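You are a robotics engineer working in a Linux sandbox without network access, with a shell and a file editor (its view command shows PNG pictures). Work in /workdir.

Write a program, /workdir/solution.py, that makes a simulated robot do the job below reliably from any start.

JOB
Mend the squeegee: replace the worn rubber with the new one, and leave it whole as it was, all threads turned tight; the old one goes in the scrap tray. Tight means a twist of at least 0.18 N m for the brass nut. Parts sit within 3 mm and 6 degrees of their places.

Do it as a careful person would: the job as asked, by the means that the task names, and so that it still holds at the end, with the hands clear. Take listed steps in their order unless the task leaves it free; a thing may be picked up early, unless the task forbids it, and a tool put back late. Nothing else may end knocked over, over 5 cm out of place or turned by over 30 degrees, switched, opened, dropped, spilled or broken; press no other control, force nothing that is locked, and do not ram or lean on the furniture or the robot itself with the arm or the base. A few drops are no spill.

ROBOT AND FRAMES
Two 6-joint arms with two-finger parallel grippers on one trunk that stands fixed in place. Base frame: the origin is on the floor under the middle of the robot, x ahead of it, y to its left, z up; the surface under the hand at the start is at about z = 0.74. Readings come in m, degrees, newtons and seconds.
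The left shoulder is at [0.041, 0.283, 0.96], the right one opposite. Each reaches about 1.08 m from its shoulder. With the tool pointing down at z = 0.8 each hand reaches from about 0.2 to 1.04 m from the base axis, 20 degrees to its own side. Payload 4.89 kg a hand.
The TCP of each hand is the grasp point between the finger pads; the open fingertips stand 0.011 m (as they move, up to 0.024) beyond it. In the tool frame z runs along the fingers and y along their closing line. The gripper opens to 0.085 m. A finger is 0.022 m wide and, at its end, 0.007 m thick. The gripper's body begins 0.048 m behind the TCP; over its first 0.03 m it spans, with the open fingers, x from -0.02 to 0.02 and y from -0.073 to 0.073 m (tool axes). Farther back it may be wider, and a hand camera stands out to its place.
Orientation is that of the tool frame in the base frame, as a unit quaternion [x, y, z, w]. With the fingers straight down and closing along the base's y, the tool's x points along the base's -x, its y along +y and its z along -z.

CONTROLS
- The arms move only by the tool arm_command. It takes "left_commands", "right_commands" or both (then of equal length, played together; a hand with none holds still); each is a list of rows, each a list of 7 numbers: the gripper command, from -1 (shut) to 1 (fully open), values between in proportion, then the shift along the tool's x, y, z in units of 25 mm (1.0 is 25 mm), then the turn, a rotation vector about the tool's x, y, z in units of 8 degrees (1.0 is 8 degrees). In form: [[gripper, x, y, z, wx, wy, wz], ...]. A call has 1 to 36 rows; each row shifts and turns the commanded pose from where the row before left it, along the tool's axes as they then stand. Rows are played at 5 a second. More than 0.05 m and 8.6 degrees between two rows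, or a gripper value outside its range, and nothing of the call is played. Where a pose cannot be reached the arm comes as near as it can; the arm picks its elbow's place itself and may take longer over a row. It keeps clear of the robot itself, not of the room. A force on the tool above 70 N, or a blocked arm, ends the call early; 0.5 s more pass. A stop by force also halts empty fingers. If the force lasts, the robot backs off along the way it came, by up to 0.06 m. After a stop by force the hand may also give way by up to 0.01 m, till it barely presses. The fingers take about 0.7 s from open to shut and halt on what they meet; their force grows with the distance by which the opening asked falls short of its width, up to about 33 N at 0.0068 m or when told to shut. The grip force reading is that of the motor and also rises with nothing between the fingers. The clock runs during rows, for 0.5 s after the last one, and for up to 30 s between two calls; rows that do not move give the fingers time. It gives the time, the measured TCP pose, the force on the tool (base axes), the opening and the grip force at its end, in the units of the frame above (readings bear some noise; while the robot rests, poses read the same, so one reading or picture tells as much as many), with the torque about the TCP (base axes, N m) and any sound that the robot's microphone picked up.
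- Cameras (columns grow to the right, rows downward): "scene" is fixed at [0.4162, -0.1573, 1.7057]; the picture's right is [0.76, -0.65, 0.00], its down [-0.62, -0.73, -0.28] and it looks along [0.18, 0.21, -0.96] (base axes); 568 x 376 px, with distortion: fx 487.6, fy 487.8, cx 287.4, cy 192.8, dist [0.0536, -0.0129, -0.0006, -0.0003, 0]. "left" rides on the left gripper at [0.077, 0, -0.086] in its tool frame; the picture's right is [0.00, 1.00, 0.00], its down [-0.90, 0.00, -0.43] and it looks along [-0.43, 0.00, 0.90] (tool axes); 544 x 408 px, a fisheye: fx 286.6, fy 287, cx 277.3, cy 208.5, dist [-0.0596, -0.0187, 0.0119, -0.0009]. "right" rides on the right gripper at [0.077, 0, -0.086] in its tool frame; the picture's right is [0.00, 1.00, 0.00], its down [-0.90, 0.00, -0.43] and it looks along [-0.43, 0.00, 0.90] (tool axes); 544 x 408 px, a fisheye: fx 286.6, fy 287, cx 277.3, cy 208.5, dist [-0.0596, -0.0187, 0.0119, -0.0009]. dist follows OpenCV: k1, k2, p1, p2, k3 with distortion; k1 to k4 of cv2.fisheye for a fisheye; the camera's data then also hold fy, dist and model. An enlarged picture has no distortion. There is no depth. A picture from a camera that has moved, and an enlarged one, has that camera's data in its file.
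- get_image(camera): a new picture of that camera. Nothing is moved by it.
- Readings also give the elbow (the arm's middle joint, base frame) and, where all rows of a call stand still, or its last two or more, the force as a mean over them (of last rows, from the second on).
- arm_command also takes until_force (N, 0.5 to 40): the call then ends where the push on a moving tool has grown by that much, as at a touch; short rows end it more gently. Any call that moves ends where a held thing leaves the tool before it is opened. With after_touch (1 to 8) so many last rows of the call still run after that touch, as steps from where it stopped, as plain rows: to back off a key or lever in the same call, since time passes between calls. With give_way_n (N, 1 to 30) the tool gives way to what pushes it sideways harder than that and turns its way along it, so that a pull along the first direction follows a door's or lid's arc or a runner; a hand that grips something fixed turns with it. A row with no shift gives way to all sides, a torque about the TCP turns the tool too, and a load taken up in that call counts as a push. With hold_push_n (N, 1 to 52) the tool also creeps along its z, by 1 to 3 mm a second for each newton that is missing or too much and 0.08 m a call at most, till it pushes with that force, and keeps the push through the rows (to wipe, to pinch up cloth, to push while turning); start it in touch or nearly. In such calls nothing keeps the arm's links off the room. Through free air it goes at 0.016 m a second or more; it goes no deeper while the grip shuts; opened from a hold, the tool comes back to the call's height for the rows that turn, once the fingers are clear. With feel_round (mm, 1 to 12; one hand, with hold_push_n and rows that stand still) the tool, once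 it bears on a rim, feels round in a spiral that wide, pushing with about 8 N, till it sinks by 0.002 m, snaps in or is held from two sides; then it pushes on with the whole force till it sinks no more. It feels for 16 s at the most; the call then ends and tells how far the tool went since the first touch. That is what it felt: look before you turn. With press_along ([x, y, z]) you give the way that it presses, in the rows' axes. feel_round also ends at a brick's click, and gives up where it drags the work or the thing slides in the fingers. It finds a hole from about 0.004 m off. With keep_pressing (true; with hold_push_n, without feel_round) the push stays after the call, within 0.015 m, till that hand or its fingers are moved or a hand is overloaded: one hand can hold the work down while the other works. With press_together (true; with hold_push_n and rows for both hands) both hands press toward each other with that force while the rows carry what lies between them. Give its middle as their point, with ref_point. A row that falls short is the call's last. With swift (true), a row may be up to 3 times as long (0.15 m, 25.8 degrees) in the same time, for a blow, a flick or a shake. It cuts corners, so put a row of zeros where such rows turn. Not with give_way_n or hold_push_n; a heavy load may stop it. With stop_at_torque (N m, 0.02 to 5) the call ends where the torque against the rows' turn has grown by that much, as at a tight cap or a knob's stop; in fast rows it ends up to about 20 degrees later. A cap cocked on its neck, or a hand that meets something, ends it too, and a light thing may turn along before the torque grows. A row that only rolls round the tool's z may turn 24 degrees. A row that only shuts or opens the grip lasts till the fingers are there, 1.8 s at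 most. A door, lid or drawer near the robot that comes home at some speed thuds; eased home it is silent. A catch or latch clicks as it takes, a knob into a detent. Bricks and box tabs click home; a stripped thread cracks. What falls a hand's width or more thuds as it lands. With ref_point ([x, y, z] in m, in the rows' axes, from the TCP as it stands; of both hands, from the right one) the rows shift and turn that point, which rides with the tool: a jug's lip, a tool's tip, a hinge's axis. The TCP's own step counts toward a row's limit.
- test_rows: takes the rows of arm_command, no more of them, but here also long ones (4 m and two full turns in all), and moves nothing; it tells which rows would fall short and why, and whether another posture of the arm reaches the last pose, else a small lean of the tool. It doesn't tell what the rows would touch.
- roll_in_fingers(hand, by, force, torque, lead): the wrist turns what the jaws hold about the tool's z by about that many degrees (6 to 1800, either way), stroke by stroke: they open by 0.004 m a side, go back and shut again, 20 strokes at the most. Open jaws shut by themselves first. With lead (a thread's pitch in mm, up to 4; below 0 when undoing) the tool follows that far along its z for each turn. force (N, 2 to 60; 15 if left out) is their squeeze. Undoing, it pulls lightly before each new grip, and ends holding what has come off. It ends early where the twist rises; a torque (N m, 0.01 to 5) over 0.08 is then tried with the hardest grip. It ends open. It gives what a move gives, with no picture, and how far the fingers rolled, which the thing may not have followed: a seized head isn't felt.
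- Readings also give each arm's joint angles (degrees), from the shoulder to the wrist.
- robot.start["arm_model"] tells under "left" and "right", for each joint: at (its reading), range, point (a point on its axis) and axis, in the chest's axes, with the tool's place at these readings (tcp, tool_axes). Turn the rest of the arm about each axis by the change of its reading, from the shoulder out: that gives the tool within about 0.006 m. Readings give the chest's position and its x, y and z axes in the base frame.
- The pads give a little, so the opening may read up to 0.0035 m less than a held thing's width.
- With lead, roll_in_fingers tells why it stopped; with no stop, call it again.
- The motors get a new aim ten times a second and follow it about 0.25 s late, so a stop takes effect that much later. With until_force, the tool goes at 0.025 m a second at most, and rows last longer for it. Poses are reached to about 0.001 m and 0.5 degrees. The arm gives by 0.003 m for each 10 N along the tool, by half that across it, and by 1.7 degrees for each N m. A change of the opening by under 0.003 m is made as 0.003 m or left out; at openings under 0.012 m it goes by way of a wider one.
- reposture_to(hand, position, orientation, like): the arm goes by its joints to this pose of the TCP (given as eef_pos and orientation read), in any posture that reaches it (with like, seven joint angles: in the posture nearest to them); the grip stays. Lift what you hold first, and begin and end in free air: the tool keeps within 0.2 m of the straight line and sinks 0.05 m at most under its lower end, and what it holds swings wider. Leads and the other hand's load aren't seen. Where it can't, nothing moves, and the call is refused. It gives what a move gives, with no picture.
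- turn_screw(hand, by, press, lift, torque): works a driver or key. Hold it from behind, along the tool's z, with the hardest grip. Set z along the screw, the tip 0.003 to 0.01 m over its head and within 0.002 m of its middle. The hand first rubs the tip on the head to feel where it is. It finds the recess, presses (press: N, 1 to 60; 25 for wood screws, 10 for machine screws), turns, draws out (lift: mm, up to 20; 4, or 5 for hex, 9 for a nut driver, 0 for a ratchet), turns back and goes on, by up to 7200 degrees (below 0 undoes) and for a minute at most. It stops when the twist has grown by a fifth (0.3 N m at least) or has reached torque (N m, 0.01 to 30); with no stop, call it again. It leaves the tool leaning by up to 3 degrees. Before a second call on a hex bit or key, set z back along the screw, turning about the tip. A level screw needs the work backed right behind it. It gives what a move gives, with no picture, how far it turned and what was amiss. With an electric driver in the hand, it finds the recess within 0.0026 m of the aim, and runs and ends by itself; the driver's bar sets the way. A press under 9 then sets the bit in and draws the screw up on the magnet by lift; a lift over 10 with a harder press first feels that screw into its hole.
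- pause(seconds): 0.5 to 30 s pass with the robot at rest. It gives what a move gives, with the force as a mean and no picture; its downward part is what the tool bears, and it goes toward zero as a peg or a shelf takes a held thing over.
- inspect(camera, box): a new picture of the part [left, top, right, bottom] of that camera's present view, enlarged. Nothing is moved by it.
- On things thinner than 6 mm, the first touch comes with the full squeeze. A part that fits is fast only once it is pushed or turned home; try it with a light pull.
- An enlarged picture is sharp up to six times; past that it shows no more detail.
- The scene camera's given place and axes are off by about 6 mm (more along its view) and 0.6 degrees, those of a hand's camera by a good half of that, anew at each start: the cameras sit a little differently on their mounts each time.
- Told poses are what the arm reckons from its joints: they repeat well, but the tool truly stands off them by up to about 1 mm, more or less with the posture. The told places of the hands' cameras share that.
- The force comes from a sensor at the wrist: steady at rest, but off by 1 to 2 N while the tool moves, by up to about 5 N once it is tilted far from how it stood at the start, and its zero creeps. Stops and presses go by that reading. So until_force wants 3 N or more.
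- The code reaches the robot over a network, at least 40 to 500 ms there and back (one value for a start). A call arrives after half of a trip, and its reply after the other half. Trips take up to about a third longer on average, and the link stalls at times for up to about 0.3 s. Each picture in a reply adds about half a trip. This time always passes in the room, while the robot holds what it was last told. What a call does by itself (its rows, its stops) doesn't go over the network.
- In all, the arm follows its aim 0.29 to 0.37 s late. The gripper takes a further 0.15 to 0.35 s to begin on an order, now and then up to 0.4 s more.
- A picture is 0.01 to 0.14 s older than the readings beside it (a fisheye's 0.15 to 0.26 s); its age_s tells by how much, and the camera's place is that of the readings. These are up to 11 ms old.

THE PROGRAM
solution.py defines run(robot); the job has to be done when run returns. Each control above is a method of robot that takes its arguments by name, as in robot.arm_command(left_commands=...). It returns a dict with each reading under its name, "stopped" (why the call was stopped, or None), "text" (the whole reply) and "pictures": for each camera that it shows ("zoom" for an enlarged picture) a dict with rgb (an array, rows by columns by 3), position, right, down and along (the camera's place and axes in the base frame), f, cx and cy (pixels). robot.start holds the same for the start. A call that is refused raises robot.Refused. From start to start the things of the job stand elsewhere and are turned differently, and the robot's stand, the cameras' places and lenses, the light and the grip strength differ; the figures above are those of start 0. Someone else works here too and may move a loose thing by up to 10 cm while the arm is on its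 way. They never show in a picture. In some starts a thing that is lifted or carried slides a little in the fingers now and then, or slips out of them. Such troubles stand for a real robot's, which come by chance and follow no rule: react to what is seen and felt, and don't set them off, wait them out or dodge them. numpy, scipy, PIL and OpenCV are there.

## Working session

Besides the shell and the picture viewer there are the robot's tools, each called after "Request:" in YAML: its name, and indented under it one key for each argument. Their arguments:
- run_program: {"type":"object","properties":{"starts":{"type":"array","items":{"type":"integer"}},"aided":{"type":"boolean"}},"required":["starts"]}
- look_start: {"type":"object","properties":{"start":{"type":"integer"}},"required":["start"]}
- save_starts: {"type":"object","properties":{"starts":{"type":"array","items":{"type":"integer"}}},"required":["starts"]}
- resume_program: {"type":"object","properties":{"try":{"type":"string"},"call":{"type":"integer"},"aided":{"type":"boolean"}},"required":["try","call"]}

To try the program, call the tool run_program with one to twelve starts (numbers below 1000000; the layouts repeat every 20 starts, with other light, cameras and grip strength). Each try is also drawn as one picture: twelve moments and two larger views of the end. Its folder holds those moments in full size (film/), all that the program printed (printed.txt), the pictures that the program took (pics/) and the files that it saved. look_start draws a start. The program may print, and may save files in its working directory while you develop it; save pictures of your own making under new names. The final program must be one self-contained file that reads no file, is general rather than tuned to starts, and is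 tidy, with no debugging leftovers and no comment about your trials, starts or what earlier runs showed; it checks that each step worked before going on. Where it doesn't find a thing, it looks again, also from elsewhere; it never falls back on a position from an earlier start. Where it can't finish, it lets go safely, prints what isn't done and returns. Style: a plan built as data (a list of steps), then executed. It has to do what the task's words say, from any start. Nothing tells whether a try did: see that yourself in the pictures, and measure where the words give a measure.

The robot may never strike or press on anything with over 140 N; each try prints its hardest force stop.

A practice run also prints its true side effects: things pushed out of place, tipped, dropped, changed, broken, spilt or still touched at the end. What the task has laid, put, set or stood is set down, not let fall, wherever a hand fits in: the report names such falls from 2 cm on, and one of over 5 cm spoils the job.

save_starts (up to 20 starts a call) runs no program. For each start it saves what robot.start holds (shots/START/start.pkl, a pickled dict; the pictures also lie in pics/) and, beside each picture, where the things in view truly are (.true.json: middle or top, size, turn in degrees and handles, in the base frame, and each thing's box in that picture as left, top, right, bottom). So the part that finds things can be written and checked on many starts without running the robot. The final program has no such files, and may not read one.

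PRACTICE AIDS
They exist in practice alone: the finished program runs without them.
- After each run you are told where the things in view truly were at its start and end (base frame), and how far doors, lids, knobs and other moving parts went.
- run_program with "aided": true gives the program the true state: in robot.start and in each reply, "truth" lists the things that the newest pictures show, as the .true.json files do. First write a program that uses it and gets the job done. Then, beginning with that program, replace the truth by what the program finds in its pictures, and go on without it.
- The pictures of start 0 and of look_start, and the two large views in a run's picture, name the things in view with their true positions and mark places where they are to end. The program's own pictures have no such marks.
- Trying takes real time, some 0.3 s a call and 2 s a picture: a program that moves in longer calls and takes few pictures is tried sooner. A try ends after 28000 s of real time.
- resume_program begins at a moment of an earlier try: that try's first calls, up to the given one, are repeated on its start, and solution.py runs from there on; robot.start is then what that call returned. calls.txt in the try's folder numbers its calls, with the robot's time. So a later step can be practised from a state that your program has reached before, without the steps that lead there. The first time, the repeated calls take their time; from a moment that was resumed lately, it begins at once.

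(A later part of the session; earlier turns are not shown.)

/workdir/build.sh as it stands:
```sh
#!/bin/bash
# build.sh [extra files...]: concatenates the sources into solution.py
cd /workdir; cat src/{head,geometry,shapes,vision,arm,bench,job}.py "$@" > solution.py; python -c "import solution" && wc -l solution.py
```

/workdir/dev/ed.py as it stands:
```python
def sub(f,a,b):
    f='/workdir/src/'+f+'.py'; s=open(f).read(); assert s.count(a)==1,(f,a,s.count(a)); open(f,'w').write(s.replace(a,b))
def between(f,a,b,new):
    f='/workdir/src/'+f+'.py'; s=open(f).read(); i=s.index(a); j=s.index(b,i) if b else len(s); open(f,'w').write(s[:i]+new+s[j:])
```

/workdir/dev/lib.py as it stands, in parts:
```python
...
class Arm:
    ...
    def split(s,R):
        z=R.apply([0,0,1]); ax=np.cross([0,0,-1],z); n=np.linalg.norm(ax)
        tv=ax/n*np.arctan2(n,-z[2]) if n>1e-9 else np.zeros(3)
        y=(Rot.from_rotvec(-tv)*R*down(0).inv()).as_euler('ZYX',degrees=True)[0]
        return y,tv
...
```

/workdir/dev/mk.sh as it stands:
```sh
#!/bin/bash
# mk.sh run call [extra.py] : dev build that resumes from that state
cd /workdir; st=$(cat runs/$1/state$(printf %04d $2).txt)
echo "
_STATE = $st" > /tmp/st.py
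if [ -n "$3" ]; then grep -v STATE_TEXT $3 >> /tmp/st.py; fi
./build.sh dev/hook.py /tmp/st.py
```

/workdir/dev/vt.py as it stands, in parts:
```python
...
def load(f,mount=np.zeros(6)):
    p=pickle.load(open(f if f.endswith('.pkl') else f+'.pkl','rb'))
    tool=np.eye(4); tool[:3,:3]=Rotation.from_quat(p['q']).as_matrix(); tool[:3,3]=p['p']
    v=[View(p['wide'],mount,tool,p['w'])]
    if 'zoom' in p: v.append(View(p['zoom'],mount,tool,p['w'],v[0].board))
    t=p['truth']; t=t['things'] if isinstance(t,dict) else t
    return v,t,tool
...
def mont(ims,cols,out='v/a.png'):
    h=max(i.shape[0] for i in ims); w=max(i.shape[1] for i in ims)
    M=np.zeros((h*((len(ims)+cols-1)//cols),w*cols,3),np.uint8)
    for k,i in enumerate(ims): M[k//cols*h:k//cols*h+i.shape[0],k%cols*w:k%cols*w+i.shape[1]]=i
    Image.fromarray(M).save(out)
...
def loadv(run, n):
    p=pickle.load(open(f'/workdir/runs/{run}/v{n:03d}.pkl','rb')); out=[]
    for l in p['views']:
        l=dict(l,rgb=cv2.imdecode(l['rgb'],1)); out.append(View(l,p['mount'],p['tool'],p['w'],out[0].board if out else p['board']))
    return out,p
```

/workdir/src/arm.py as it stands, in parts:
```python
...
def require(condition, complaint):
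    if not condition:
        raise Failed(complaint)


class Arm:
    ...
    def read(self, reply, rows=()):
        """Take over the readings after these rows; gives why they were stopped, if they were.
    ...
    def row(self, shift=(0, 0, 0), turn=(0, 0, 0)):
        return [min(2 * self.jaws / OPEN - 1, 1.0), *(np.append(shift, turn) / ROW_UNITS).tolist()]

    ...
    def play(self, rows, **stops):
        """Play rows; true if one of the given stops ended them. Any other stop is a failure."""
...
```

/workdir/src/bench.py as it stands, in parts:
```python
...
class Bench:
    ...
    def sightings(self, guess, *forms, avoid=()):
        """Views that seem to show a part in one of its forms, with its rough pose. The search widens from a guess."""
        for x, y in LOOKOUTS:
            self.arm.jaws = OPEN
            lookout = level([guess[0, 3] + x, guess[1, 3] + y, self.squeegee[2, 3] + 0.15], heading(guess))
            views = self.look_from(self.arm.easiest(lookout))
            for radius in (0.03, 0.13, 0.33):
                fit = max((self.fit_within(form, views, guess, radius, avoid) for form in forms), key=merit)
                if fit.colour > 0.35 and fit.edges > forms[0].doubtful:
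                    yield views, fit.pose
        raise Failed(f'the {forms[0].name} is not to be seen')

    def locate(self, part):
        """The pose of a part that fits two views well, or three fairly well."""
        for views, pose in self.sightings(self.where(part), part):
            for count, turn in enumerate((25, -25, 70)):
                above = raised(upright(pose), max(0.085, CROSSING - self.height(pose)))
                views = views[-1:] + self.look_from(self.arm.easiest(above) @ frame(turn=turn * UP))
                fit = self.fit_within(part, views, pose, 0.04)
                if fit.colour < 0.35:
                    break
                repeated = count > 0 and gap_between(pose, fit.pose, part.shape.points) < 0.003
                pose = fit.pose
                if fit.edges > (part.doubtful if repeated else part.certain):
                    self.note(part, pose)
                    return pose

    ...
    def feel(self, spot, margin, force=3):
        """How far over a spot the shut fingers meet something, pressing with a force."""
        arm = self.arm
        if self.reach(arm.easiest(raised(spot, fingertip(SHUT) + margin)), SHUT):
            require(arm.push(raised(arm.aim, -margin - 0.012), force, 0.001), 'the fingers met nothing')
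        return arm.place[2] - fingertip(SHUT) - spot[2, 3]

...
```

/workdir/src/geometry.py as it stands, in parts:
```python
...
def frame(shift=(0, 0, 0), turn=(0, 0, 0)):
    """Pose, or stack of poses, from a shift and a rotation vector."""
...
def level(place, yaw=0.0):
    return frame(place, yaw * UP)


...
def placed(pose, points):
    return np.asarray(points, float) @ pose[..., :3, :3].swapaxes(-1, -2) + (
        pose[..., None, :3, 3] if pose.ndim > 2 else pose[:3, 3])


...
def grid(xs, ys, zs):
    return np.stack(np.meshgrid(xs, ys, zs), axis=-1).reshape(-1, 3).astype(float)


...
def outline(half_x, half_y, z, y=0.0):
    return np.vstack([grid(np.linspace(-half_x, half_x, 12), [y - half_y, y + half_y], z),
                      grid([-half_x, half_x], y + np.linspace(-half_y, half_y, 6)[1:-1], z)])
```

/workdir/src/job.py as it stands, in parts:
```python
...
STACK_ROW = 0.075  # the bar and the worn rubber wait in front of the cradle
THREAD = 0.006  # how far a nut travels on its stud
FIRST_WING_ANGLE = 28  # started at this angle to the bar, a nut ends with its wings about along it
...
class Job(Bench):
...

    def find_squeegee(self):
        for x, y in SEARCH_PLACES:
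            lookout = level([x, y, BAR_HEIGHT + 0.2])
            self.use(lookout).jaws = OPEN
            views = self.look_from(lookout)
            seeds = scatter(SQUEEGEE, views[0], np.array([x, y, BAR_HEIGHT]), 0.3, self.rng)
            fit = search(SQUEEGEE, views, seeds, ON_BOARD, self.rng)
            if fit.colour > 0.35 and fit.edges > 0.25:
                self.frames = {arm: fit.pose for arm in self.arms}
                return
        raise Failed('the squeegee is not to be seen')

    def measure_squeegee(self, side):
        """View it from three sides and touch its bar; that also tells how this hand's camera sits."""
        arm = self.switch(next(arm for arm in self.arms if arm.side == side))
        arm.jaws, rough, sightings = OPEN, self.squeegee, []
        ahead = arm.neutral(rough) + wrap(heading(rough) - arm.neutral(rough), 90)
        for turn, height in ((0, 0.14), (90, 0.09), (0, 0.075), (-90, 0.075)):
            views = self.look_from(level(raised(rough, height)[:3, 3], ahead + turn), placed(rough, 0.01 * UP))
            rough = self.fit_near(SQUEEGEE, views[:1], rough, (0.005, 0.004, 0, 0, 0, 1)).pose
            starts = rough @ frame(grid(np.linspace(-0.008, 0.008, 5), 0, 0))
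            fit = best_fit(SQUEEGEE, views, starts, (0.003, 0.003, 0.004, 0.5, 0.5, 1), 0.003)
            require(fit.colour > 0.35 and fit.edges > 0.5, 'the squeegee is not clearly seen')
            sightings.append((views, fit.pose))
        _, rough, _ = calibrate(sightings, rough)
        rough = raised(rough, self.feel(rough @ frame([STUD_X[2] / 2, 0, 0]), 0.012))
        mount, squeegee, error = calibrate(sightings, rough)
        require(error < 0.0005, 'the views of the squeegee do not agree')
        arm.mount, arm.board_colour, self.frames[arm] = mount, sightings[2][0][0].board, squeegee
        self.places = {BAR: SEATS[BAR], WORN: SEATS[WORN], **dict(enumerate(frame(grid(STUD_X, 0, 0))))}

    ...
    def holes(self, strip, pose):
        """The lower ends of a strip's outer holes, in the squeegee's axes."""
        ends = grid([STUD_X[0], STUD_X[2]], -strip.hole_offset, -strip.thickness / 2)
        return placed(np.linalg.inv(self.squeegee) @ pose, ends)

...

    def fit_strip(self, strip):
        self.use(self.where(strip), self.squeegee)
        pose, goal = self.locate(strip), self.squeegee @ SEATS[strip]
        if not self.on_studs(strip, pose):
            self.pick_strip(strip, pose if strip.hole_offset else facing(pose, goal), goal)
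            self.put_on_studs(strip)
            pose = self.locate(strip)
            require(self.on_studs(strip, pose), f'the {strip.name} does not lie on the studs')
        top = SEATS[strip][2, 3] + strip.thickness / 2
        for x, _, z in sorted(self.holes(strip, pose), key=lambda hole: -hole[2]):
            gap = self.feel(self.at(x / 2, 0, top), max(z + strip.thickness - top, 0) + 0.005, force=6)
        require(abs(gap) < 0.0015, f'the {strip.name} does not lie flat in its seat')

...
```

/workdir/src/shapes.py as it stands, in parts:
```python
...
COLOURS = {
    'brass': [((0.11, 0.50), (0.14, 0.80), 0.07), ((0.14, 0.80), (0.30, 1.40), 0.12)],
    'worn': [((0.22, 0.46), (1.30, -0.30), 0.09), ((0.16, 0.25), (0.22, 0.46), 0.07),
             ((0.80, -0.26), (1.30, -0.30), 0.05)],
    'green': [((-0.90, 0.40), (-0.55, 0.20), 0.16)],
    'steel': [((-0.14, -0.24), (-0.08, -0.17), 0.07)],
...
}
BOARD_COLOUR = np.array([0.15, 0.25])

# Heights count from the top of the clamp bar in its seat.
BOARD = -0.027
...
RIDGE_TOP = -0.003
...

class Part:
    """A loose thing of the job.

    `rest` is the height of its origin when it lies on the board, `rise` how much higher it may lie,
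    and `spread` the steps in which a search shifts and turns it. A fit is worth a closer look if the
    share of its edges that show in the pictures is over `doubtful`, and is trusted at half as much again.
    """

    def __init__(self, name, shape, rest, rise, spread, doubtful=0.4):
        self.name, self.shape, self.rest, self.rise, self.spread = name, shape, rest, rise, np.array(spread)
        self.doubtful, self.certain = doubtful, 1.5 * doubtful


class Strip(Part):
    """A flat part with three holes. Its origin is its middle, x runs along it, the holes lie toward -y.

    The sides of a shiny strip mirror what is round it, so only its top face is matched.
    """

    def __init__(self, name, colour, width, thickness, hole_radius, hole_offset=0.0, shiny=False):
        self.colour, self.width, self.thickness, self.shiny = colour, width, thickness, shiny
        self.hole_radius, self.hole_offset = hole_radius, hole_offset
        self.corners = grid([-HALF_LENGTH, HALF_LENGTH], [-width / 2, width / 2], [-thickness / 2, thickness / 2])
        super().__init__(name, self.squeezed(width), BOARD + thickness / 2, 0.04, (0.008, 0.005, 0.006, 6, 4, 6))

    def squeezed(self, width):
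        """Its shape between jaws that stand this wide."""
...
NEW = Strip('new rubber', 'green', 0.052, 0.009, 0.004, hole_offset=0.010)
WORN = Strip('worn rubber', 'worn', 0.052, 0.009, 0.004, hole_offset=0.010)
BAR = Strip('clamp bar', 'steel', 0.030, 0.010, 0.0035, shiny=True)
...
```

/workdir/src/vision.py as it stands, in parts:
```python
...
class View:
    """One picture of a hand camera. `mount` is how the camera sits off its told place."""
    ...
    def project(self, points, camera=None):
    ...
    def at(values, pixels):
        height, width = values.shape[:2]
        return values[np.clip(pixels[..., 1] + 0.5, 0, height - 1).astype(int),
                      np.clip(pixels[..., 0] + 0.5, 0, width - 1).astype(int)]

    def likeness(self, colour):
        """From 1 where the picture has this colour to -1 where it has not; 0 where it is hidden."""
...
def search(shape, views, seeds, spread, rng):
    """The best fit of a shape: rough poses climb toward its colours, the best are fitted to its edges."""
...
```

View /workdir/v/a.png

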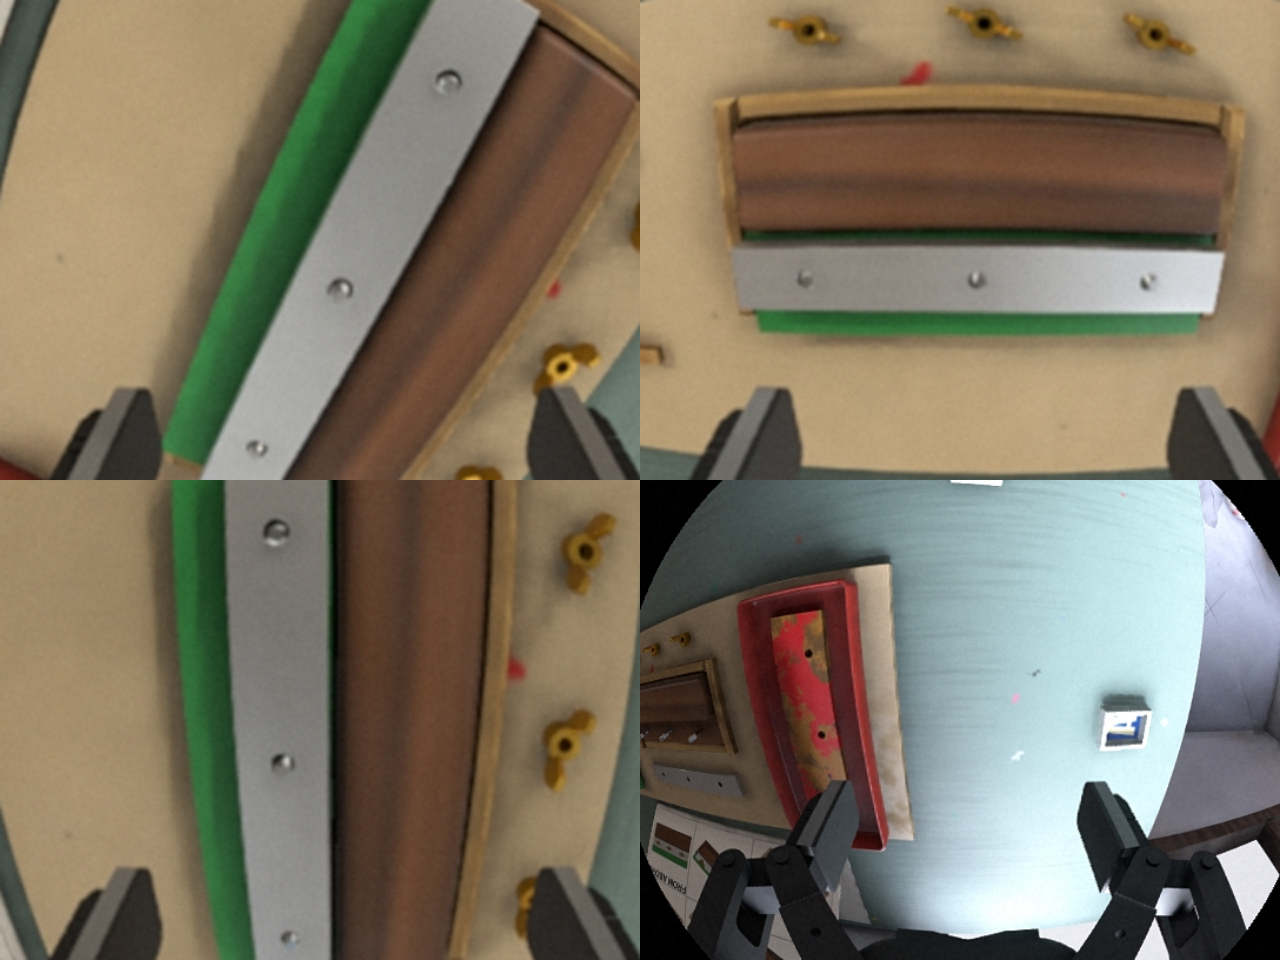

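```bash
cd /workdir && cat dev/vt.py | head -40; cat > /tmp/c.py <<'EOF'
exec(open('/workdir/dev/vt.py').read())
import re,glob
rows=[]
for d in sorted(glob.glob('/workdir/runs/02[579]_start*')):
    t=open(d+'/log.txt').read()
    p=[x for x in t.split('== ') if x.startswith('lay the worn')][-1]
    m=re.findall(r'refine worn rubber v\[(\d+), (\d+)\] \[(.*?)\] y(\S+) t\S+ col (\S+) edg (\S+)',p)
    if d.endswith('start34'): m=[('38','39','0.632 0.1485 0.7585','180','0','0')]
    if not m: continue
    a,b,pos,yaw,col,edg=m[-1]; pose=level([float(x) for x in pos.split()],float(yaw))
    q=pickle.load(open(f'{d}/v{int(b):03d}.pkl','rb')); pic=dict(q['views'][0],rgb=cv2.imdecode(q['views'][0]['rgb'],1))
    v=View(pic,q['mount'],q['tool'],q['w'],q['board'])
    out=[]
    for c,w,pts in WORN.shape.spots:
        px=v.project(placed(pose,pts)); ok=v.at(v.clear,px); ch=v.at(v.chroma,px)[ok]; im=v.at(v.image,px)[ok]
        red=ch[:,0]>.5
        out.append(f"like {v.at(v.likeness(c),px)[ok].mean():5.2f} red {np.median(ch[red],0).round(2)} R{np.median(im[red,0]):4.0f}")
    print(d[-11:].ljust(12),col,edg,' | '.join(out))
EOF
python /tmp/c.py 2>&1 | tail -40
```

```text
import pickle,glob,sys,time,os
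from PIL import Image,ImageDraw
exec(''.join(open(f'/workdir/src/{n}.py').read() for n in ('head','geometry','shapes','vision')))
np.set_printoptions(precision=4,suppress=True,linewidth=200)
rng=np.random.default_rng(0)
def load(f,mount=np.zeros(6)):
    p=pickle.load(open(f if f.endswith('.pkl') else f+'.pkl','rb'))
    tool=np.eye(4); tool[:3,:3]=Rotation.from_quat(p['q']).as_matrix(); tool[:3,3]=p['p']
    v=[View(p['wide'],mount,tool,p['w'])]
    if 'zoom' in p: v.append(View(p['zoom'],mount,tool,p['w'],v[0].board))
    t=p['truth']; t=t['things'] if isinstance(t,dict) else t
    return v,t,tool
def tr(t,name): return [x for x in t if name in x['name']]
def draw(v,items=(),mask=True,scale=1,text=''):
    im=v.lens['rgb'].copy()
    if mask: im[~v.clear]=im[~v.clear]//2+np.array([0,0,100],np.uint8)
    im=cv2.resize(im,None,fx=scale,fy=scale,interpolation=cv2.INTER_CUBIC)
    for sh,pose in items:
        s=sh.visible(placed(np.linalg.inv(pose),v.camera[:3,3]))
        for u in (v.project(placed(pose,sh.points[s]))+.5)*scale-.5:
            if np.all(np.abs(u)<5000): cv2.circle(im,(int(round(u[0]*16)),int(round(u[1]*16))),12,(0,255,255),-1,cv2.LINE_AA,4)
    cv2.putText(im,text,(3,14),0,.45,(255,255,0),1)
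    return im
def mont(ims,cols,out='v/a.png'):
    h=max(i.shape[0] for i in ims); w=max(i.shape[1] for i in ims)
    M=np.zeros((h*((len(ims)+cols-1)//cols),w*cols,3),np.uint8)
    for k,i in enumerate(ims): M[k//cols*h:k//cols*h+i.shape[0],k%cols*w:k%cols*w+i.shape[1]]=i
    Image.fromarray(M).save(out)
FLAT=np.array([.008,.005,0,0,0,6])
def loadv(run, n):
    p=pickle.load(open(f'/workdir/runs/{run}/v{n:03d}.pkl','rb')); out=[]
    for l in p['views']:
        l=dict(l,rgb=cv2.imdecode(l['rgb'],1)); out.append(View(l,p['mount'],p['tool'],p['w'],out[0].board if out else p['board']))
    return out,p
/025_start1  0.60 0.73 like  0.37 red [ 0.9 -0.2] R 209 | like -0.78 red [ 0.69 -0.17] R  82
025_start12  0.45 0.62 like  0.19 red [ 0.82 -0.24] R 172 | like -0.86 red [ 0.7  -0.18] R  72
025_start13  0.40 0.66 like  0.09 red [ 0.82 -0.33] R 157 | like -0.86 red [ 0.65 -0.22] R  64
025_start14  0.72 0.76 like  0.71 red [ 1.11 -0.21] R 148 | like -0.73 red [ 0.7  -0.17] R  74
025_start15  0.54 0.70 like  0.31 red [ 0.89 -0.26] R 176 | like -0.90 red [ 0.67 -0.2 ] R  79
025_start16  0.62 0.72 like  0.38 red [ 0.87 -0.17] R 219 | like -0.87 red [ 0.66 -0.15] R 111
025_start17  0.55 0.63 like  0.30 red [ 0.83 -0.28] R 177 | like -0.93 red [ 0.67 -0.18] R  71
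025_start18  0.52 0.64 like  0.17 red [ 0.75 -0.26] R 189 | like -0.94 red [ 0.63 -0.18] R  85
025_start19  0.55 0.79 like  0.32 red [ 0.78 -0.26] R 206 | like -0.90 red [ 0.64 -0.18] R  86
/025_start4  0.60 0.65 like  0.39 red [ 0.83 -0.19] R 173 | like -0.83 red [ 0.67 -0.14] R  79
/025_start8  0.52 0.80 like  0.25 red [ 0.81 -0.27] R 169 | like -0.92 red [ 0.61 -0.19] R  64
/025_start9  0.54 0.63 like  0.25 red [ 0.78 -0.18] R 191 | like -0.65 red [ 0.76 -0.11] R  87
027_start20  0.60 0.71 like  0.32 red [ 0.88 -0.22] R 205 | like -0.82 red [ 0.74 -0.15] R  76
027_start21  0.60 0.73 like  0.41 red [ 0.91 -0.26] R 161 | like -0.83 red [ 0.67 -0.2 ] R  70
027_start22  0.47 0.68 like  0.18 red [ 0.79 -0.25] R 192 | like -0.89 red [ 0.67 -0.17] R  85
027_start23  0.42 0.67 like  0.10 red [ 0.85 -0.29] R 158 | like -0.90 red [ 0.66 -0.19] R  60
027_start24  0.60 0.68 like  0.42 red [ 0.92 -0.23] R 139 | like -0.87 red [ 0.65 -0.18] R  61
027_start25  0.56 0.65 like  0.26 red [ 0.79 -0.25] R 213 | like -0.90 red [ 0.69 -0.19] R 106
027_start26  0.56 0.71 like  0.34 red [ 0.82 -0.23] R 171 | like -0.89 red [ 0.65 -0.15] R  63
027_start27  0.58 0.78 like  0.40 red [ 0.89 -0.21] R 159 | like -0.85 red [ 0.63 -0.17] R  63
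027_start28  0.50 0.68 like  0.18 red [ 0.8  -0.25] R 221 | like -0.95 red [ 0.63 -0.2 ] R  94
027_start29  0.60 0.68 like  0.40 red [ 0.88 -0.23] R 170 | like -0.90 red [ 0.66 -0.18] R  66
027_start30  0.56 0.66 like  0.35 red [ 0.9  -0.25] R 211 | like -0.90 red [ 0.62 -0.2 ] R  99
027_start31  0.58 0.79 like  0.27 red [ 0.9  -0.27] R 193 | like -0.93 red [ 0.63 -0.19] R  91
029_start32  0.59 0.78 like  0.37 red [ 0.82 -0.26] R 161 | like -0.92 red [ 0.64 -0.2 ] R  75
029_start33  0.47 0.73 like  0.30 red [ 0.89 -0.23] R 220 | like -0.74 red [ 0.79 -0.15] R 110
029_start34  0 0 like  0.09 red [ 0.97 -0.23] R 178 | like -0.71 red [ 0.66 -0.19] R  68
029_start35  0.59 0.66 like  0.45 red [ 0.93 -0.22] R 180 | like -0.79 red [ 0.65 -0.17] R  66
029_start36  0.56 0.77 like  0.38 red [ 0.89 -0.19] R 183 | like -0.60 red [ 0.7  -0.12] R  82
029_start37  0.46 0.71 like  0.13 red [ 0.77 -0.25] R 179 | like -0.91 red [ 0.63 -0.18] R  74
029_start38  0.65 0.73 like  0.49 red [ 0.92 -0.24] R 189 | like -0.85 red [ 0.66 -0.16] R  80
029_start39  0.67 0.75 like  0.49 red [ 0.89 -0.24] R 188 | like -0.82 red [ 0.66 -0.19] R  86
029_start40  0.58 0.77 like  0.39 red [ 0.93 -0.27] R 149 | like -0.85 red [ 0.64 -0.2 ] R  62
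029_start41  0.61 0.68 like  0.43 red [ 0.92 -0.22] R 172 | like -0.87 red [ 0.64 -0.17] R  78
029_start42  0.66 0.72 like  0.45 red [ 0.94 -0.21] R 179 | like -0.85 red [ 0.64 -0.16] R  84
029_start43  0.43 0.72 like  0.28 red [ 0.9  -0.27] R 190 | like -0.74 red [ 0.7  -0.17] R  82
```

```bash
cd /workdir && cat > /tmp/c.py <<'EOF'
exec(open('/workdir/dev/vt.py').read())
import re,glob
S={'in':[],'around':[],'34in':[],'34ar':[],'board':[],'handle':[]}
for d in sorted(glob.glob('/workdir/runs/02[579]_start*')):
    t=open(d+'/log.txt').read(); run=d.split('/')[-1]
    ps=[x for x in t.split('== ') if x.startswith('lay the worn')]
    pat=r'refine worn rubber v\[(\d+), (\d+)\] \[(.*?)\] y(\S+) t\S+ col (\S+) edg (\S+)'
    m=re.findall(pat,ps[-1]); m0=re.findall(pat,ps[0])[0]
    if d.endswith('start34'): m=[('38','39','0.632 0.1485 0.7585','180','0','0')]
    for key,(a,b,pos,yaw,col,edg) in (('in',m[-1]),('board',m0)):
      pose=level([float(x) for x in pos.split()],float(yaw))
      for n in (a,b):
        (v,*_),q=loadv(run,int(n))
        def samp(pts,pose=pose):
            px=v.project(placed(pose,pts)); return v.at(v.chroma,px)[v.at(v.clear,px)]
        s=samp(grid(np.linspace(-.105,.105,60),np.linspace(-.022,.022,14),.0045)); S[key].append(s)
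        if key=='in':
            o=samp(np.vstack([outline(.116,h,0) for h in (.031,.034,.037,.04)])); S['around'].append(o)
            if d.endswith('start34'): S['34in'].append(s); S['34ar'].append(o)
        else: S['handle'].append(samp(grid(np.linspace(-.1,.1,40),np.linspace(-.06,-.025,6),RIDGE_TOP),q['squeegee']))
S={k:np.vstack(v) for k,v in S.items()}; pickle.dump(S,open('/tmp/S.pkl','wb'))
def px(c): return np.stack([(np.asarray(c)[...,0]+.1)*400,(.8-np.asarray(c)[...,1])*300],-1)
def plot(keys):
    im=np.zeros((420,640,3))
    for ch,k in enumerate(keys):
        p=px(S[k]); h=np.histogram2d(p[:,1],p[:,0],(420,640),[[0,420],[0,640]])[0]; h=cv2.GaussianBlur(h,(0,0),2); im[...,ch]=np.sqrt(h/h.max())
    im=(im*255).astype(np.uint8).copy()
    for a,b,w in COLOURS['worn']: cv2.line(im,tuple(px(a).astype(int).tolist()),tuple(px(b).astype(int).tolist()),(255,255,255),1)
    for x in np.arange(0,1.5,.2): cv2.putText(im,f'{x:.1f}',(int((x+.1)*400)-8,415),0,.4,(255,255,0),1)
    for y in np.arange(-.4,.8,.2): cv2.putText(im,f'{y:.1f}',(0,int((.8-y)*300)+4),0,.4,(255,255,0),1)
    cv2.putText(im,' '.join(keys),(60,14),0,.5,(255,255,0),1); return im
mont([plot(['in','around']),plot(['board','handle']),plot(['34in','34ar'])],2,'/workdir/v/a.png')
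EOF
python /tmp/c.py
```

```text
(no output)
```

View /workdir/v/a.png

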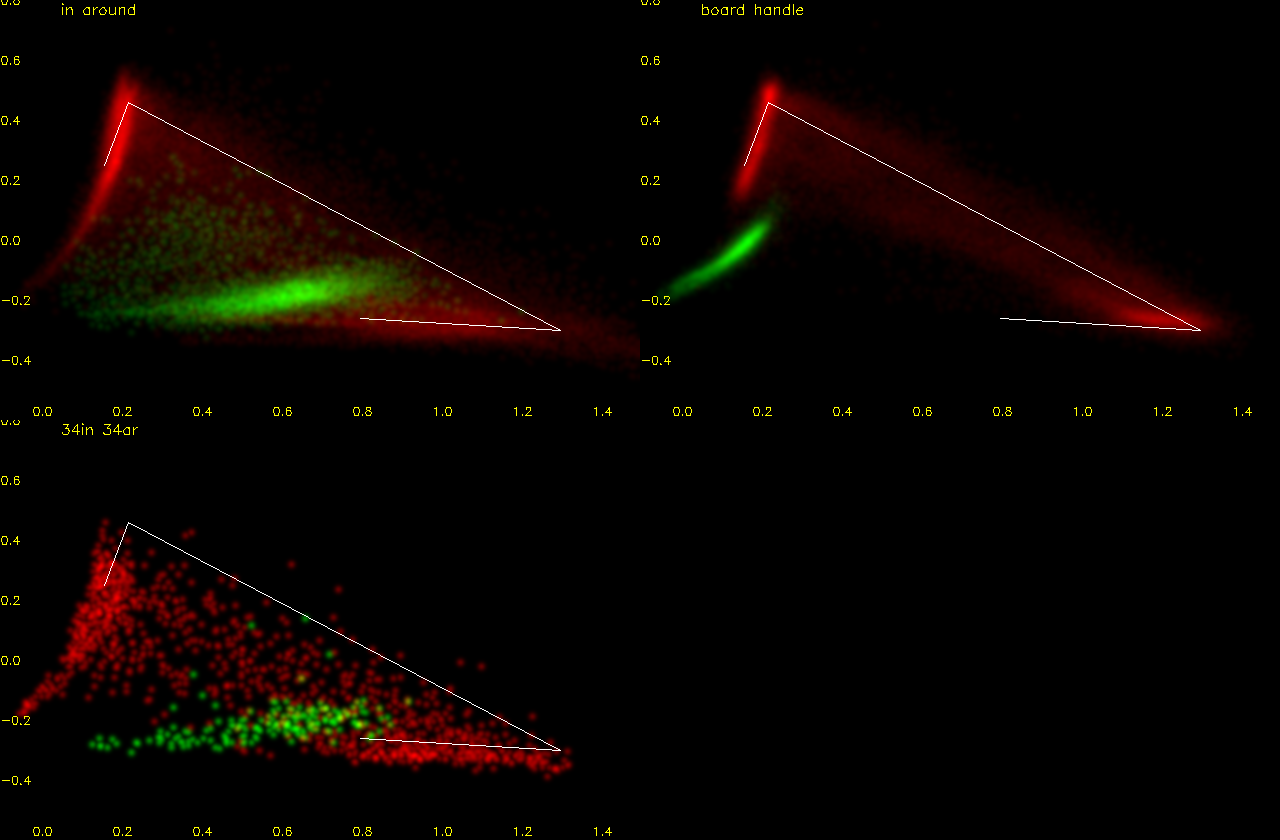

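```bash
cd /workdir && cat > /tmp/c2.py <<'EOF'
import pickle,numpy as np
S=pickle.load(open('/tmp/S.pkl','rb')); S['plain']=np.random.default_rng(0).normal(size=(5000,2))*.025
def like(ch,st):
    L=0
    for s,e,w in st:
        run,o=np.subtract(e,s),ch-s; o=o-np.clip(o@run/(run@run),0,1)[:,None]*run; L=np.maximum(L,1/(1+(np.sum(o**2,1)/w**2)**2/2))
    return (2*L-1).mean()
old=[((0.22, 0.46), (1.30, -0.30), 0.09), ((0.16, 0.25), (0.22, 0.46), 0.07),((0.80, -0.26), (1.30, -0.30), 0.05)]
new=[((0.22, 0.46), (1.30, -0.30), 0.09), ((0.14, 0.18), (0.22, 0.48), 0.06),((0.78, -0.29), (1.45, -0.31), 0.05),((0.25,0.25),(0.65,0.03),0.07)]
for n,st in (('old',old),('new',new)): print(n,{k:round(like(v,st),2) for k,v in S.items()})
EOF
python /tmp/c2.py; cat > /tmp/h.py <<'EOF'
import re,glob,numpy as np
for name,th in (('clamp bar',.005),('new rubber',.0045)):
  out=[]
  for d in sorted(glob.glob('/workdir/runs/02[579]_start*')):
    for p in open(d+'/log.txt').read().split('== '):
        if not p.startswith('put the '+name): continue
        m=re.search(r'best handle \S+ \S+ \S+ \[(.*?)\].*\n.*?\[(.*?)\].*\n  refine '+name+r' v\[.*?\] \[(.*?)\]((?:.*\n)*?).*?\[(.*?)\].*until_force\': 3',p)
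        if not m: continue
        sq,h0,b,h1=[np.array(m[i].split(),float) for i in (1,2,3,5)]
        end=b+h1-h0; out.append(f"{d[-2:]}:{(end[2]-th-sq[2])*1e3:.1f}({(end[0]-sq[0])*1e3-10*(th<.005):.1f},{(end[1]-sq[1])*1e3:.1f}){'!'*('flat' in p)}")
  print(name,' '.join(out))
EOF
python /tmp/h.py
```

```text
old {'in': np.float64(0.41), 'around': np.float64(-0.87), '34in': np.float64(0.04), '34ar': np.float64(-0.78), 'board': np.float64(0.8), 'handle': np.float64(-0.98), 'plain': np.float64(-0.99)}
new {'in': np.float64(0.53), 'around': np.float64(-0.85), '34in': np.float64(0.3), '34ar': np.float64(-0.83), 'board': np.float64(0.88), 'handle': np.float64(-0.97), 'plain': np.float64(-0.98)}
clamp bar t1:-5.2(0.5,0.1) 12:-6.2(0.2,0.0) 13:-7.1(0.5,0.2) 14:-8.9(0.1,0.3) 15:-5.8(0.4,0.5) 16:-7.0(0.2,0.3) 17:-7.2(0.5,0.2) 18:-5.9(-0.1,0.1) 19:-5.4(0.0,0.1) t4:-6.3(-0.0,-0.2) t8:-7.0(0.4,0.0) t9:-7.4(0.4,0.0) 20:-6.5(0.0,-0.1) 21:-7.2(-0.3,-0.1) 22:-5.5(0.5,-0.5) 23:-2.2(0.1,0.3) 24:-5.9(-0.1,-0.1) 25:-5.7(0.3,0.0) 26:-4.8(0.0,-0.4)! 27:-6.3(-0.2,0.2) 28:-3.3(-0.2,-0.1) 29:-7.2(-0.0,-0.2) 30:-6.3(0.4,-0.1) 31:-6.2(0.0,0.3) 32:-3.7(0.2,0.2) 33:-6.0(-0.3,-0.1) 35:-5.3(0.3,0.4) 36:-6.2(0.4,-0.2) 37:-5.9(-0.1,-0.2) 38:-4.8(-0.4,0.0) 39:-3.1(-0.5,-0.4)! 40:-7.7(0.6,-0.3) 41:-3.4(0.1,-0.1) 42:-6.7(-0.3,0.1)
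new rubber 12:-5.1(-0.2,-0.2) 13:-4.5(0.1,0.1) 14:-5.0(0.2,0.7) 15:-5.0(0.0,0.4) 16:-4.6(-0.2,0.4) 17:-3.7(0.0,0.2) 18:-5.0(0.2,-0.0) 19:-4.6(0.6,-0.1) t4:-4.9(0.2,0.4) t8:-5.7(0.1,0.1) t9:-3.1(-0.1,0.3) 20:-3.8(0.3,-0.2) 21:-5.9(0.1,-0.4) 22:-5.1(0.2,-0.3) 23:-4.7(0.4,0.1) 24:-4.2(-0.2,-0.4) 25:-4.6(-0.2,-0.2) 26:-4.3(-0.6,-0.1) 27:-3.7(-0.1,-0.3) 28:-5.1(-0.2,-0.4) 29:-3.9(-0.1,0.2) 30:-4.9(-0.4,-0.1) 31:-5.0(-0.3,-0.5) 32:-3.6(0.1,-0.2) 33:-5.1(0.2,0.2) 35:-4.4(0.4,0.4) 36:-2.7(-0.0,0.2) 37:-3.2(0.1,0.5) 38:-4.6(-0.0,0.1) 39:-5.1(-0.2,-0.1) 40:-5.2(0.4,0.3) 41:-8.4(0.1,-0.2) 42:-5.1(-0.4,0.3) 43:-4.3(-0.1,-0.1)
```

```bash
cd /workdir && python - <<'EOF'
import sys; sys.path.insert(0,'dev')
from ed import *
sub('shapes', """    'worn': [((0.22, 0.46), (1.30, -0.30), 0.09), ((0.16, 0.25), (0.22, 0.46), 0.07),
             ((0.80, -0.26), (1.30, -0.30), 0.05)],""",
"""    'worn': [((0.22, 0.46), (1.30, -0.30), 0.09), ((0.14, 0.18), (0.22, 0.48), 0.06),
             ((0.78, -0.29), (1.45, -0.31), 0.05), ((0.25, 0.25), (0.65, 0.03), 0.07)],""")
between('shapes', 'class Part:', '        self.colour, self.width', '''class Part:
    """A loose thing of the job.

    `rest` is the height of its origin when it lies on the board, `rise` how much higher it may lie,
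    and `spread` the steps in which a search shifts and turns it. A fit is worth a closer look if the
    trust in it is over `doubtful`, and is believed at half as much again. A colour score under `pale` rules it out.
    """

    def __init__(self, name, shape, rest, rise, spread, doubtful=0.4, pale=GOOD_COLOUR):
        self.name, self.shape, self.rest, self.rise, self.spread = name, shape, rest, rise, np.array(spread)
        self.doubtful, self.certain, self.pale = doubtful, 1.5 * doubtful, pale

    def trust(self, fit):
        """The share of a fit's edges that show in the pictures, less what its colours fall short by."""
        return fit.edges + min(fit.colour - GOOD_COLOUR, 0) if fit.colour > self.pale else 0


class Strip(Part):
    """A flat part with three holes. Its origin is its middle, x runs along it, the holes lie toward -y.

    The sides of a shiny strip mirror what is round it, so only its top face is matched.
    """

    def __init__(self, name, colour, width, thickness, hole_radius, hole_offset=0.0, shiny=False, pale=GOOD_COLOUR):
''')
sub('shapes', "        super().__init__(name, self.squeezed(width), BOARD + thickness / 2, 0.04, (0.008, 0.005, 0.006, 6, 4, 6))",
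 "        spread = (0.008, 0.005, 0.006, 6, 4, 6)\n        super().__init__(name, self.squeezed(width), BOARD + thickness / 2, 0.04, spread, pale=pale)")
sub('shapes', "WORN = Strip('worn rubber', 'worn', 0.052, 0.009, 0.004, hole_offset=0.010)", "WORN = Strip('worn rubber', 'worn', 0.052, 0.009, 0.004, hole_offset=0.010, pale=0.1)  # sheen greys its blotches")
sub('shapes', "BOARD_COLOUR = np.array([0.15, 0.25])\n", "BOARD_COLOUR = np.array([0.15, 0.25])\nGOOD_COLOUR = 0.35  # a fit's colour score is 1 at best, and about -0.2 where the part is not\n")
sub('bench', "if fit.colour > 0.35 and fit.edges > forms[0].doubtful:", "if forms[0].trust(fit) > forms[0].doubtful:")
sub('bench', "if fit.colour < 0.35:", "if fit.colour < part.pale:")
sub('bench', "if fit.edges > (part.doubtful if repeated else part.certain):", "if part.trust(fit) > (part.doubtful if repeated else part.certain):")
sub('job', "if fit.colour > 0.35 and fit.edges > 0.25:", "if fit.colour > GOOD_COLOUR and fit.edges > 0.25:")
sub('job', "require(fit.colour > 0.35 and fit.edges > 0.5,", "require(fit.colour > GOOD_COLOUR and fit.edges > 0.5,")

sub('job', """    def fit_strip(self, strip):
""", '''    def press_down(self, spot, margin):
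        """Press a strip down to a spot and rub it round if it hangs on a stud; gives the gap that is left."""
        arm = self.arm
        gap = self.feel(spot, margin, force=6)
        if gap < SEAT_GAP:
            return gap
        before = arm.place[2]
        corners = [frame(0.002 * np.array([x, y, 0])) @ arm.aim for x, y in RUB]
        rub = [row for leg in zip([arm.aim, *corners], corners) for row in arm.rows(*leg, count=2)]
        arm.play(rub + [arm.row()] * 4, hold_push_n=6)
        return gap - before + arm.place[2]

    def fit_strip(self, strip):
''')
sub('job', "gap = self.feel(self.at(x / 2, 0, top), max(z + strip.thickness - top, 0) + 0.005, force=6)\n        require(abs(gap) < 0.0015,", "gap = self.press_down(self.at(x / 2, 0, top), max(z + strip.thickness - top, 0) + 0.005)\n        require(abs(gap) < SEAT_GAP,")
sub('job', "THREAD = 0.006", "SEAT_GAP = 0.0015  # a strip that is felt this near its seat lies flat\nRUB = [(1, 0), (-1, 0), (0, 1), (0, -1), (1, 1), (-1, 1), (1, -1), (-1, -1), (0, 0)]\nTHREAD = 0.006")
EOF
echo "_LAST = 'put the clamp'" > /tmp/x.py; dev/mk.sh 029_start39 357 /tmp/x.py
```

```text
1397 solution.py
```

Request:
resume_program:
  try: "029_start39"
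  call: 357
  aided: true

```text
start 39: the program ran to its end; ended at 844 s after 14 calls; force stops 0; side effects: none; picture: runs/030_start39/film.png
truly, at the start (base frame, m): new rubber middle [0.681, -0.205, 0.764], turned 0.0 degrees; clamp bar middle [0.679, 0.01, 0.774], turned -90.0 degrees; brass nut middle [0.679, 0.085, 0.789], turned -90.0 degrees; brass nut middle [0.679, 0.01, 0.789], turned -90.0 degrees; brass nut middle [0.679, -0.065, 0.789], turned -90.0 degrees; worn rubber middle [0.689, 0.01, 0.764], turned -90.0 degrees; scrap top [0.681, 0.25, 0.756], turned -90.0 degrees; squeegee handle middle [0.655, 0.01, 0.77], turned -90.0 degrees; scrap tray middle [0.681, 0.25, 0.766], turned -90.0 degrees; mending board middle [0.681, 0.01, 0.752], turned -90.0 degrees; number two stencil middle [0.446, 0.4, 0.748], turned -94.0 degrees; letter a stencil middle [0.686, 0.54, 0.748], turned -178.0 degrees
truly, at the end (base frame, m): new rubber middle [0.689, 0.01, 0.764], turned -90.0 degrees; clamp bar middle [0.68, 0.01, 0.774], turned -90.0 degrees; brass nut middle [0.572, 0.086, 0.762], turned 69.0 degrees; brass nut middle [0.572, 0.011, 0.762], turned 69.0 degrees; brass nut middle [0.572, -0.065, 0.762], turned 68.0 degrees; worn rubber middle [0.682, 0.25, 0.76], turned -1.0 degrees; scrap top [0.681, 0.25, 0.756], turned -90.0 degrees; number two stencil middle [0.446, 0.4, 0.748], turned -94.0 degrees; letter a stencil middle [0.686, 0.54, 0.748], turned -178.0 degrees; scrap tray middle [0.681, 0.25, 0.766], turned -90.0 degrees; red t-shirt middle [0.51, -0.687, 0.766], its own corners (two of the hem, then the upper outer ends) [[0.502, -0.705, 0.741], [0.561, -0.671, 0.741], [0.597, -0.649, 0.745], [0.437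, -0.753, 0.741]], the middle of its top edge [0.625, -0.687, 0.741], 24% lying open
Done: the squeegee has its new rubber, its nuts are tight and the worn rubber is in the tray.
```

```bash
cd /workdir && tail -14 runs/030_start39/log.txt | cut -c1-190; echo; awk '/== put nut 1/{f++} /== put nut 3/{exit} f' runs/029_start33/log.txt | grep -v ' n10 \| n9 .*0.1}  $' | cut -c1-135 | tail -64
```

```text
  search clamp bar v[1, 2] [0.6796 0.0092 0.7794] y-89.6 t2.5 col 0.93 edg 0.64 ERR [ 0.6  0.2 -0.6] yaw 0.4 true tilt 0
  refine clamp bar v[1, 2] [0.6798 0.0092 0.7793] y-89.6 t0.0 col 0.93 edg 0.67 ERR [ 0.8  0.2 -0.7] yaw 0.4 true tilt 0
   .5 818s r n6 [0.6791 0.0479 0.8529] y90.6 t0.0 w 0.0 f [-0.3, -0.3, -0.1] tz -0.02   
   .6 820s r n7 [0.6792 0.0479 0.8258] y90.6 t0.0 w 0.0 f [-0.7, 0.0, 0.3] tz -0.01 {'until_force': 4}  
   .7 822s r n4 [0.6787 0.0472 0.814 ] y90.6 t0.0 w 0.0 f [-0.3, -0.3, 0.5] tz 0.0 {'until_force': 4}  
   .8 825s r n24 [0.6788 0.0474 0.8089] y90.6 t0.0 w 0.0 f [-0.1, -0.2, 0.5] tz -0.02 {'until_force': 6} STOP10 (right force on the tool changed  
   .9 830s r n22 [0.6789 0.0467 0.8024] y90.6 t0.2 w 0.0 f [-1.3, -3.6, 6.5] tz -0.01 {'hold_push_n': 6}  
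   .10 832s r n7 [ 0.6795 -0.0274  0.8504] y90.1 t0.3 w 0.0 f [-0.7, 0.3, 0.2] tz -0.02   
   .11 834s r n7 [ 0.6794 -0.0272  0.8251] y90.6 t0.2 w 0.0 f [-0.4, -0.2, 0.4] tz -0.02 {'until_force': 4}  
   .12 836s r n4 [ 0.6798 -0.0281  0.8134] y90.6 t0.3 w 0.0 f [-0.2, -0.3, 0.2] tz -0.01 {'until_force': 4}  
   .13 840s r n24 [ 0.6795 -0.0277  0.8026] y90.6 t0.3 w 0.0 f [-0.5, -0.6, 1.5] tz -0.01 {'until_force': 6} STOP15 (right force on the tool changed  
== withdraw (call 13, 840s)
   .14 844s r n17 [ 0.499  -0.4133  1.0026] y-0.3 t0.4 w 0.0 f [-0.2, 0.2, -0.1] tz -0.02   
END 843.7

   .459 960s r n5 [0.678  0.084  0.8111] y118.4 t0.0 w 0.044 f [-0.6, 0.4, -0.2] tz -0.02 {'until_force': 4}  
   .460 961s r n1 [0.678  0.0841 0.8111] y118.4 t0.0 w 0.014 f [-0.5, 0.4, -0.2] tz -0.02   
   .461 962s r n3 [0.678  0.0841 0.811 ] y118.4 t0.0 w 0.014 f [-0.6, 0.4, 2.2] tz -0.01   
   .486 1046s r n9 [0.6778 0.084  0.8061] y65.3 t0.3 w 0.0136 f [0.0, 0.2, 0.0] tz -0.21 {'stop_at_torque': 0.1} STOP5 (right torque gr
   .487 1047s r n3 [0.6777 0.084  0.8061] y60.8 t0.3 w 0.0132 f [-0.8, -0.1, -0.2] tz -0.04   
   .488 1049s r n3 [0.6777 0.084  0.8061] y56.1 t0.3 w 0.0132 f [-0.7, 0.0, 0.1] tz 0.02   
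   .489 1050s r n3 [0.6779 0.0841 0.8061] y51.6 t0.3 w 0.0132 f [0.4, 0.5, 0.1] tz 0.35   
   .490 1051s r n3 [0.6782 0.084  0.8061] y46.7 t0.3 w 0.0132 f [1.3, 0.0, 0.1] tz 0.3   
   .491 1053s r n1 [0.6782 0.084  0.8061] y46.0 t0.3 w 0.0444 f [-0.2, 0.1, 0.2] tz -0.05   
   .492 1054s r n4 [0.6777 0.0838 0.8413] y46.2 t0.3 w 0.0444 f [-0.5, 0.5, -0.8] tz -0.05   
   .493 1057s r n9 [0.6782 0.1429 0.8532] y90.2 t0.2 w 0.0444 f [-0.4, -0.1, 0.0] tz -0.04   
   .496 1059s r n5 [0.6786 0.0723 0.8534] y90.2 t0.2 w 0.0444 f [-0.8, 0.9, 0.1] tz -0.04   
  search brass nut v[69, 70] [0.6779 0.0832 0.7799] y-109.7 t0.0 col 0.96 edg 0.84 
!! FAILED Failed('the nut is not down on the bar')
== let go and look again (call 498, 1059s)
   .499 1062s r n4 [0.6781 0.0724 0.888 ] y90.2 t0.2 w 0.0444 f [-0.9, 0.2, -0.9] tz -0.05   
   .500 1065s r n14 [0.6593 0.0073 0.9183] y0.3 t0.0 w 0.0852 f [-0.6, 0.8, 0.0] tz -0.03   
  search handle v[71] [0.6773 0.01   0.7782] y-89.4 t0.0 col 0.70 edg 0.41 
   .502 1070s r n14 [0.657  0.0097 0.8679] y90.4 t0.2 w 0.0852 f [-0.4, 0.1, 0.4] tz -0.01   
  search handle v[71, 72] [0.6772 0.0103 0.7782] y-89.3 t0.0 col 0.70 edg 0.38 
  refine handle v[71, 72] [0.6778 0.0085 0.7782] y-89.7 t0.0 col 0.69 edg 0.37 
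== put nut 1 on and turn it tight (call 503, 1070s)
   .504 1073s r n6 [0.6779 0.1426 0.8529] y90.3 t0.1 w 0.044 f [-0.6, -0.4, -0.3] tz -0.03   
   .507 1075s r n4 [0.6783 0.0723 0.8532] y90.3 t0.1 w 0.044 f [-0.4, 0.3, 0.0] tz -0.04   
  search brass nut v[73, 74] [0.6778 0.0835 0.7789] y-109.5 t0.0 col 0.93 edg 0.94 
   .510 1078s r n5 [0.6781 0.0834 0.8534] y70.5 t0.1 w 0.044 f [-0.7, -0.1, 0.1] tz -0.04   
   .511 1080s r n9 [0.6784 0.0834 0.8171] y70.5 t0.1 w 0.044 f [-0.3, 0.1, 0.2] tz -0.04 {'until_force': 4}  
   .512 1082s r n4 [0.6779 0.0831 0.8056] y70.5 t0.4 w 0.044 f [-1.0, -0.1, -0.3] tz -0.03 {'until_force': 4}  
   .513 1084s r n7 [0.6778 0.0834 0.8055] y43.2 t0.3 w 0.0136 f [-0.1, 0.8, 0.8] tz -0.18 {'stop_at_torque': 0.1} STOP4 (right torque g
   .514 1085s r n3 [0.6778 0.0835 0.8055] y40.4 t0.3 w 0.0136 f [-1.1, 0.1, 0.2] tz -0.02   
   .515 1086s r n3 [0.6777 0.0835 0.8055] y35.3 t0.3 w 0.0132 f [-1.1, 0.2, 0.3] tz -0.02   
   .516 1088s r n3 [0.6779 0.0836 0.8055] y30.9 t0.2 w 0.0132 f [-0.4, -0.2, 0.2] tz 0.3   
   .517 1089s r n3 [0.6782 0.0836 0.8055] y26.6 t0.3 w 0.014 f [1.0, -0.1, 1.2] tz 0.56   
   .518 1091s r n1 [0.6781 0.0838 0.8056] y25.3 t0.3 w 0.044 f [-0.7, -0.3, 0.4] tz -0.04   
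   .519 1092s r n4 [0.6773 0.0837 0.8406] y25.3 t0.3 w 0.044 f [-0.6, -0.3, -0.6] tz -0.05   
   .520 1096s r n12 [0.6781 0.1431 0.8532] y90.0 t0.2 w 0.044 f [-0.8, -0.3, -0.1] tz -0.02   
   .523 1098s r n5 [0.6784 0.072  0.8528] y89.8 t0.0 w 0.044 f [-1.0, 0.2, -0.7] tz -0.03   
  search brass nut v[75, 76] [0.6782 0.0833 0.7798] y-128.2 t0.0 col 0.96 edg 0.95 
!! FAILED Failed('the nut is not down on the bar')
== let go and look again (call 525, 1098s)
   .526 1100s r n4 [0.679  0.0728 0.888 ] y89.8 t0.0 w 0.044 f [-0.7, -0.5, -0.5] tz -0.05   
   .527 1104s r n14 [0.6593 0.0071 0.9185] y0.3 t0.3 w 0.0848 f [-0.8, 0.4, -1.0] tz -0.03   
  search handle v[77] [0.6776 0.0097 0.7782] y-89.5 t0.0 col 0.69 edg 0.44 
   .529 1108s r n14 [0.6575 0.0094 0.8676] y90.6 t0.1 w 0.0848 f [-0.8, -0.2, 0.6] tz -0.04   
  search handle v[77, 78] [0.6776 0.0099 0.7782] y-89.4 t0.0 col 0.71 edg 0.38 
  refine handle v[77, 78] [0.6779 0.0088 0.7782] y-89.7 t0.0 col 0.69 edg 0.41 
== put nut 1 on and turn it tight (call 530, 1108s)
   .531 1112s r n6 [0.6775 0.1429 0.8527] y90.5 t0.3 w 0.044 f [-1.0, -0.3, -0.3] tz -0.04   
   .534 1114s r n5 [0.6788 0.072  0.8531] y90.5 t0.3 w 0.044 f [-1.0, 0.2, -0.2] tz -0.04   
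  search brass nut v[79, 80] [0.6783 0.0833 0.7797] y-128.2 t0.0 col 0.96 edg 0.96 
   .537 1117s r n7 [0.6783 0.0834 0.8528] y51.7 t0.3 w 0.044 f [-1.0, -0.4, -0.2] tz -0.05   
   .538 1119s r n9 [0.6786 0.0835 0.8191] y51.7 t0.3 w 0.0436 f [-0.7, 0.1, -0.2] tz -0.03 {'until_force': 4}  
   .539 1121s r n5 [0.6786 0.0837 0.8066] y51.7 t0.3 w 0.0436 f [-0.9, 0.3, 0.5] tz -0.04 {'until_force': 4}  
   .540 1123s r n6 [0.6786 0.0839 0.8067] y24.2 t0.3 w 0.0136 f [-0.4, -0.3, 0.9] tz -0.15 {'stop_at_torque': 0.1} STOP4 (right torque 
   .541 1124s r n3 [0.6787 0.0839 0.8067] y23.1 t0.2 w 0.0136 f [-1.3, -0.3, -0.1] tz -0.03   
   .542 1126s r n3 [0.6787 0.0839 0.8067] y18.1 t0.3 w 0.0132 f [-1.3, 0.2, -0.2] tz -0.06   
   .543 1127s r n3 [0.6787 0.084  0.8067] y13.3 t0.3 w 0.0128 f [-0.7, 0.2, -0.4] tz 0.07   
   .544 1128s r n3 [0.6793 0.084  0.8066] y9.2 t0.4 w 0.0136 f [-0.7, -0.7, 1.6] tz 0.61   
   .545 1130s r n3 [0.6789 0.0838 0.8066] y4.7 t0.4 w 0.0152 f [2.5, 0.7, 0.1] tz 0.77   
   .546 1131s r n1 [0.679  0.0838 0.8066] y3.1 t0.5 w 0.044 f [-0.6, -0.1, 0.0] tz -0.03   
   .547 1133s r n4 [0.6778 0.0834 0.8417] y3.1 t0.5 w 0.044 f [-0.8, 0.4, -0.7] tz -0.03   
   .548 1136s r n14 [0.6784 0.143  0.8534] y90.1 t0.3 w 0.044 f [-1.2, -0.6, -0.1] tz -0.01   
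   .551 1138s r n5 [0.6784 0.0724 0.8532] y90.1 t0.3 w 0.044 f [-1.0, 0.8, 0.3] tz -0.03   
  search brass nut v[81, 82] [0.6792 0.0835 0.7795] y32.3 t0.0 col 0.95 edg 0.96 
```

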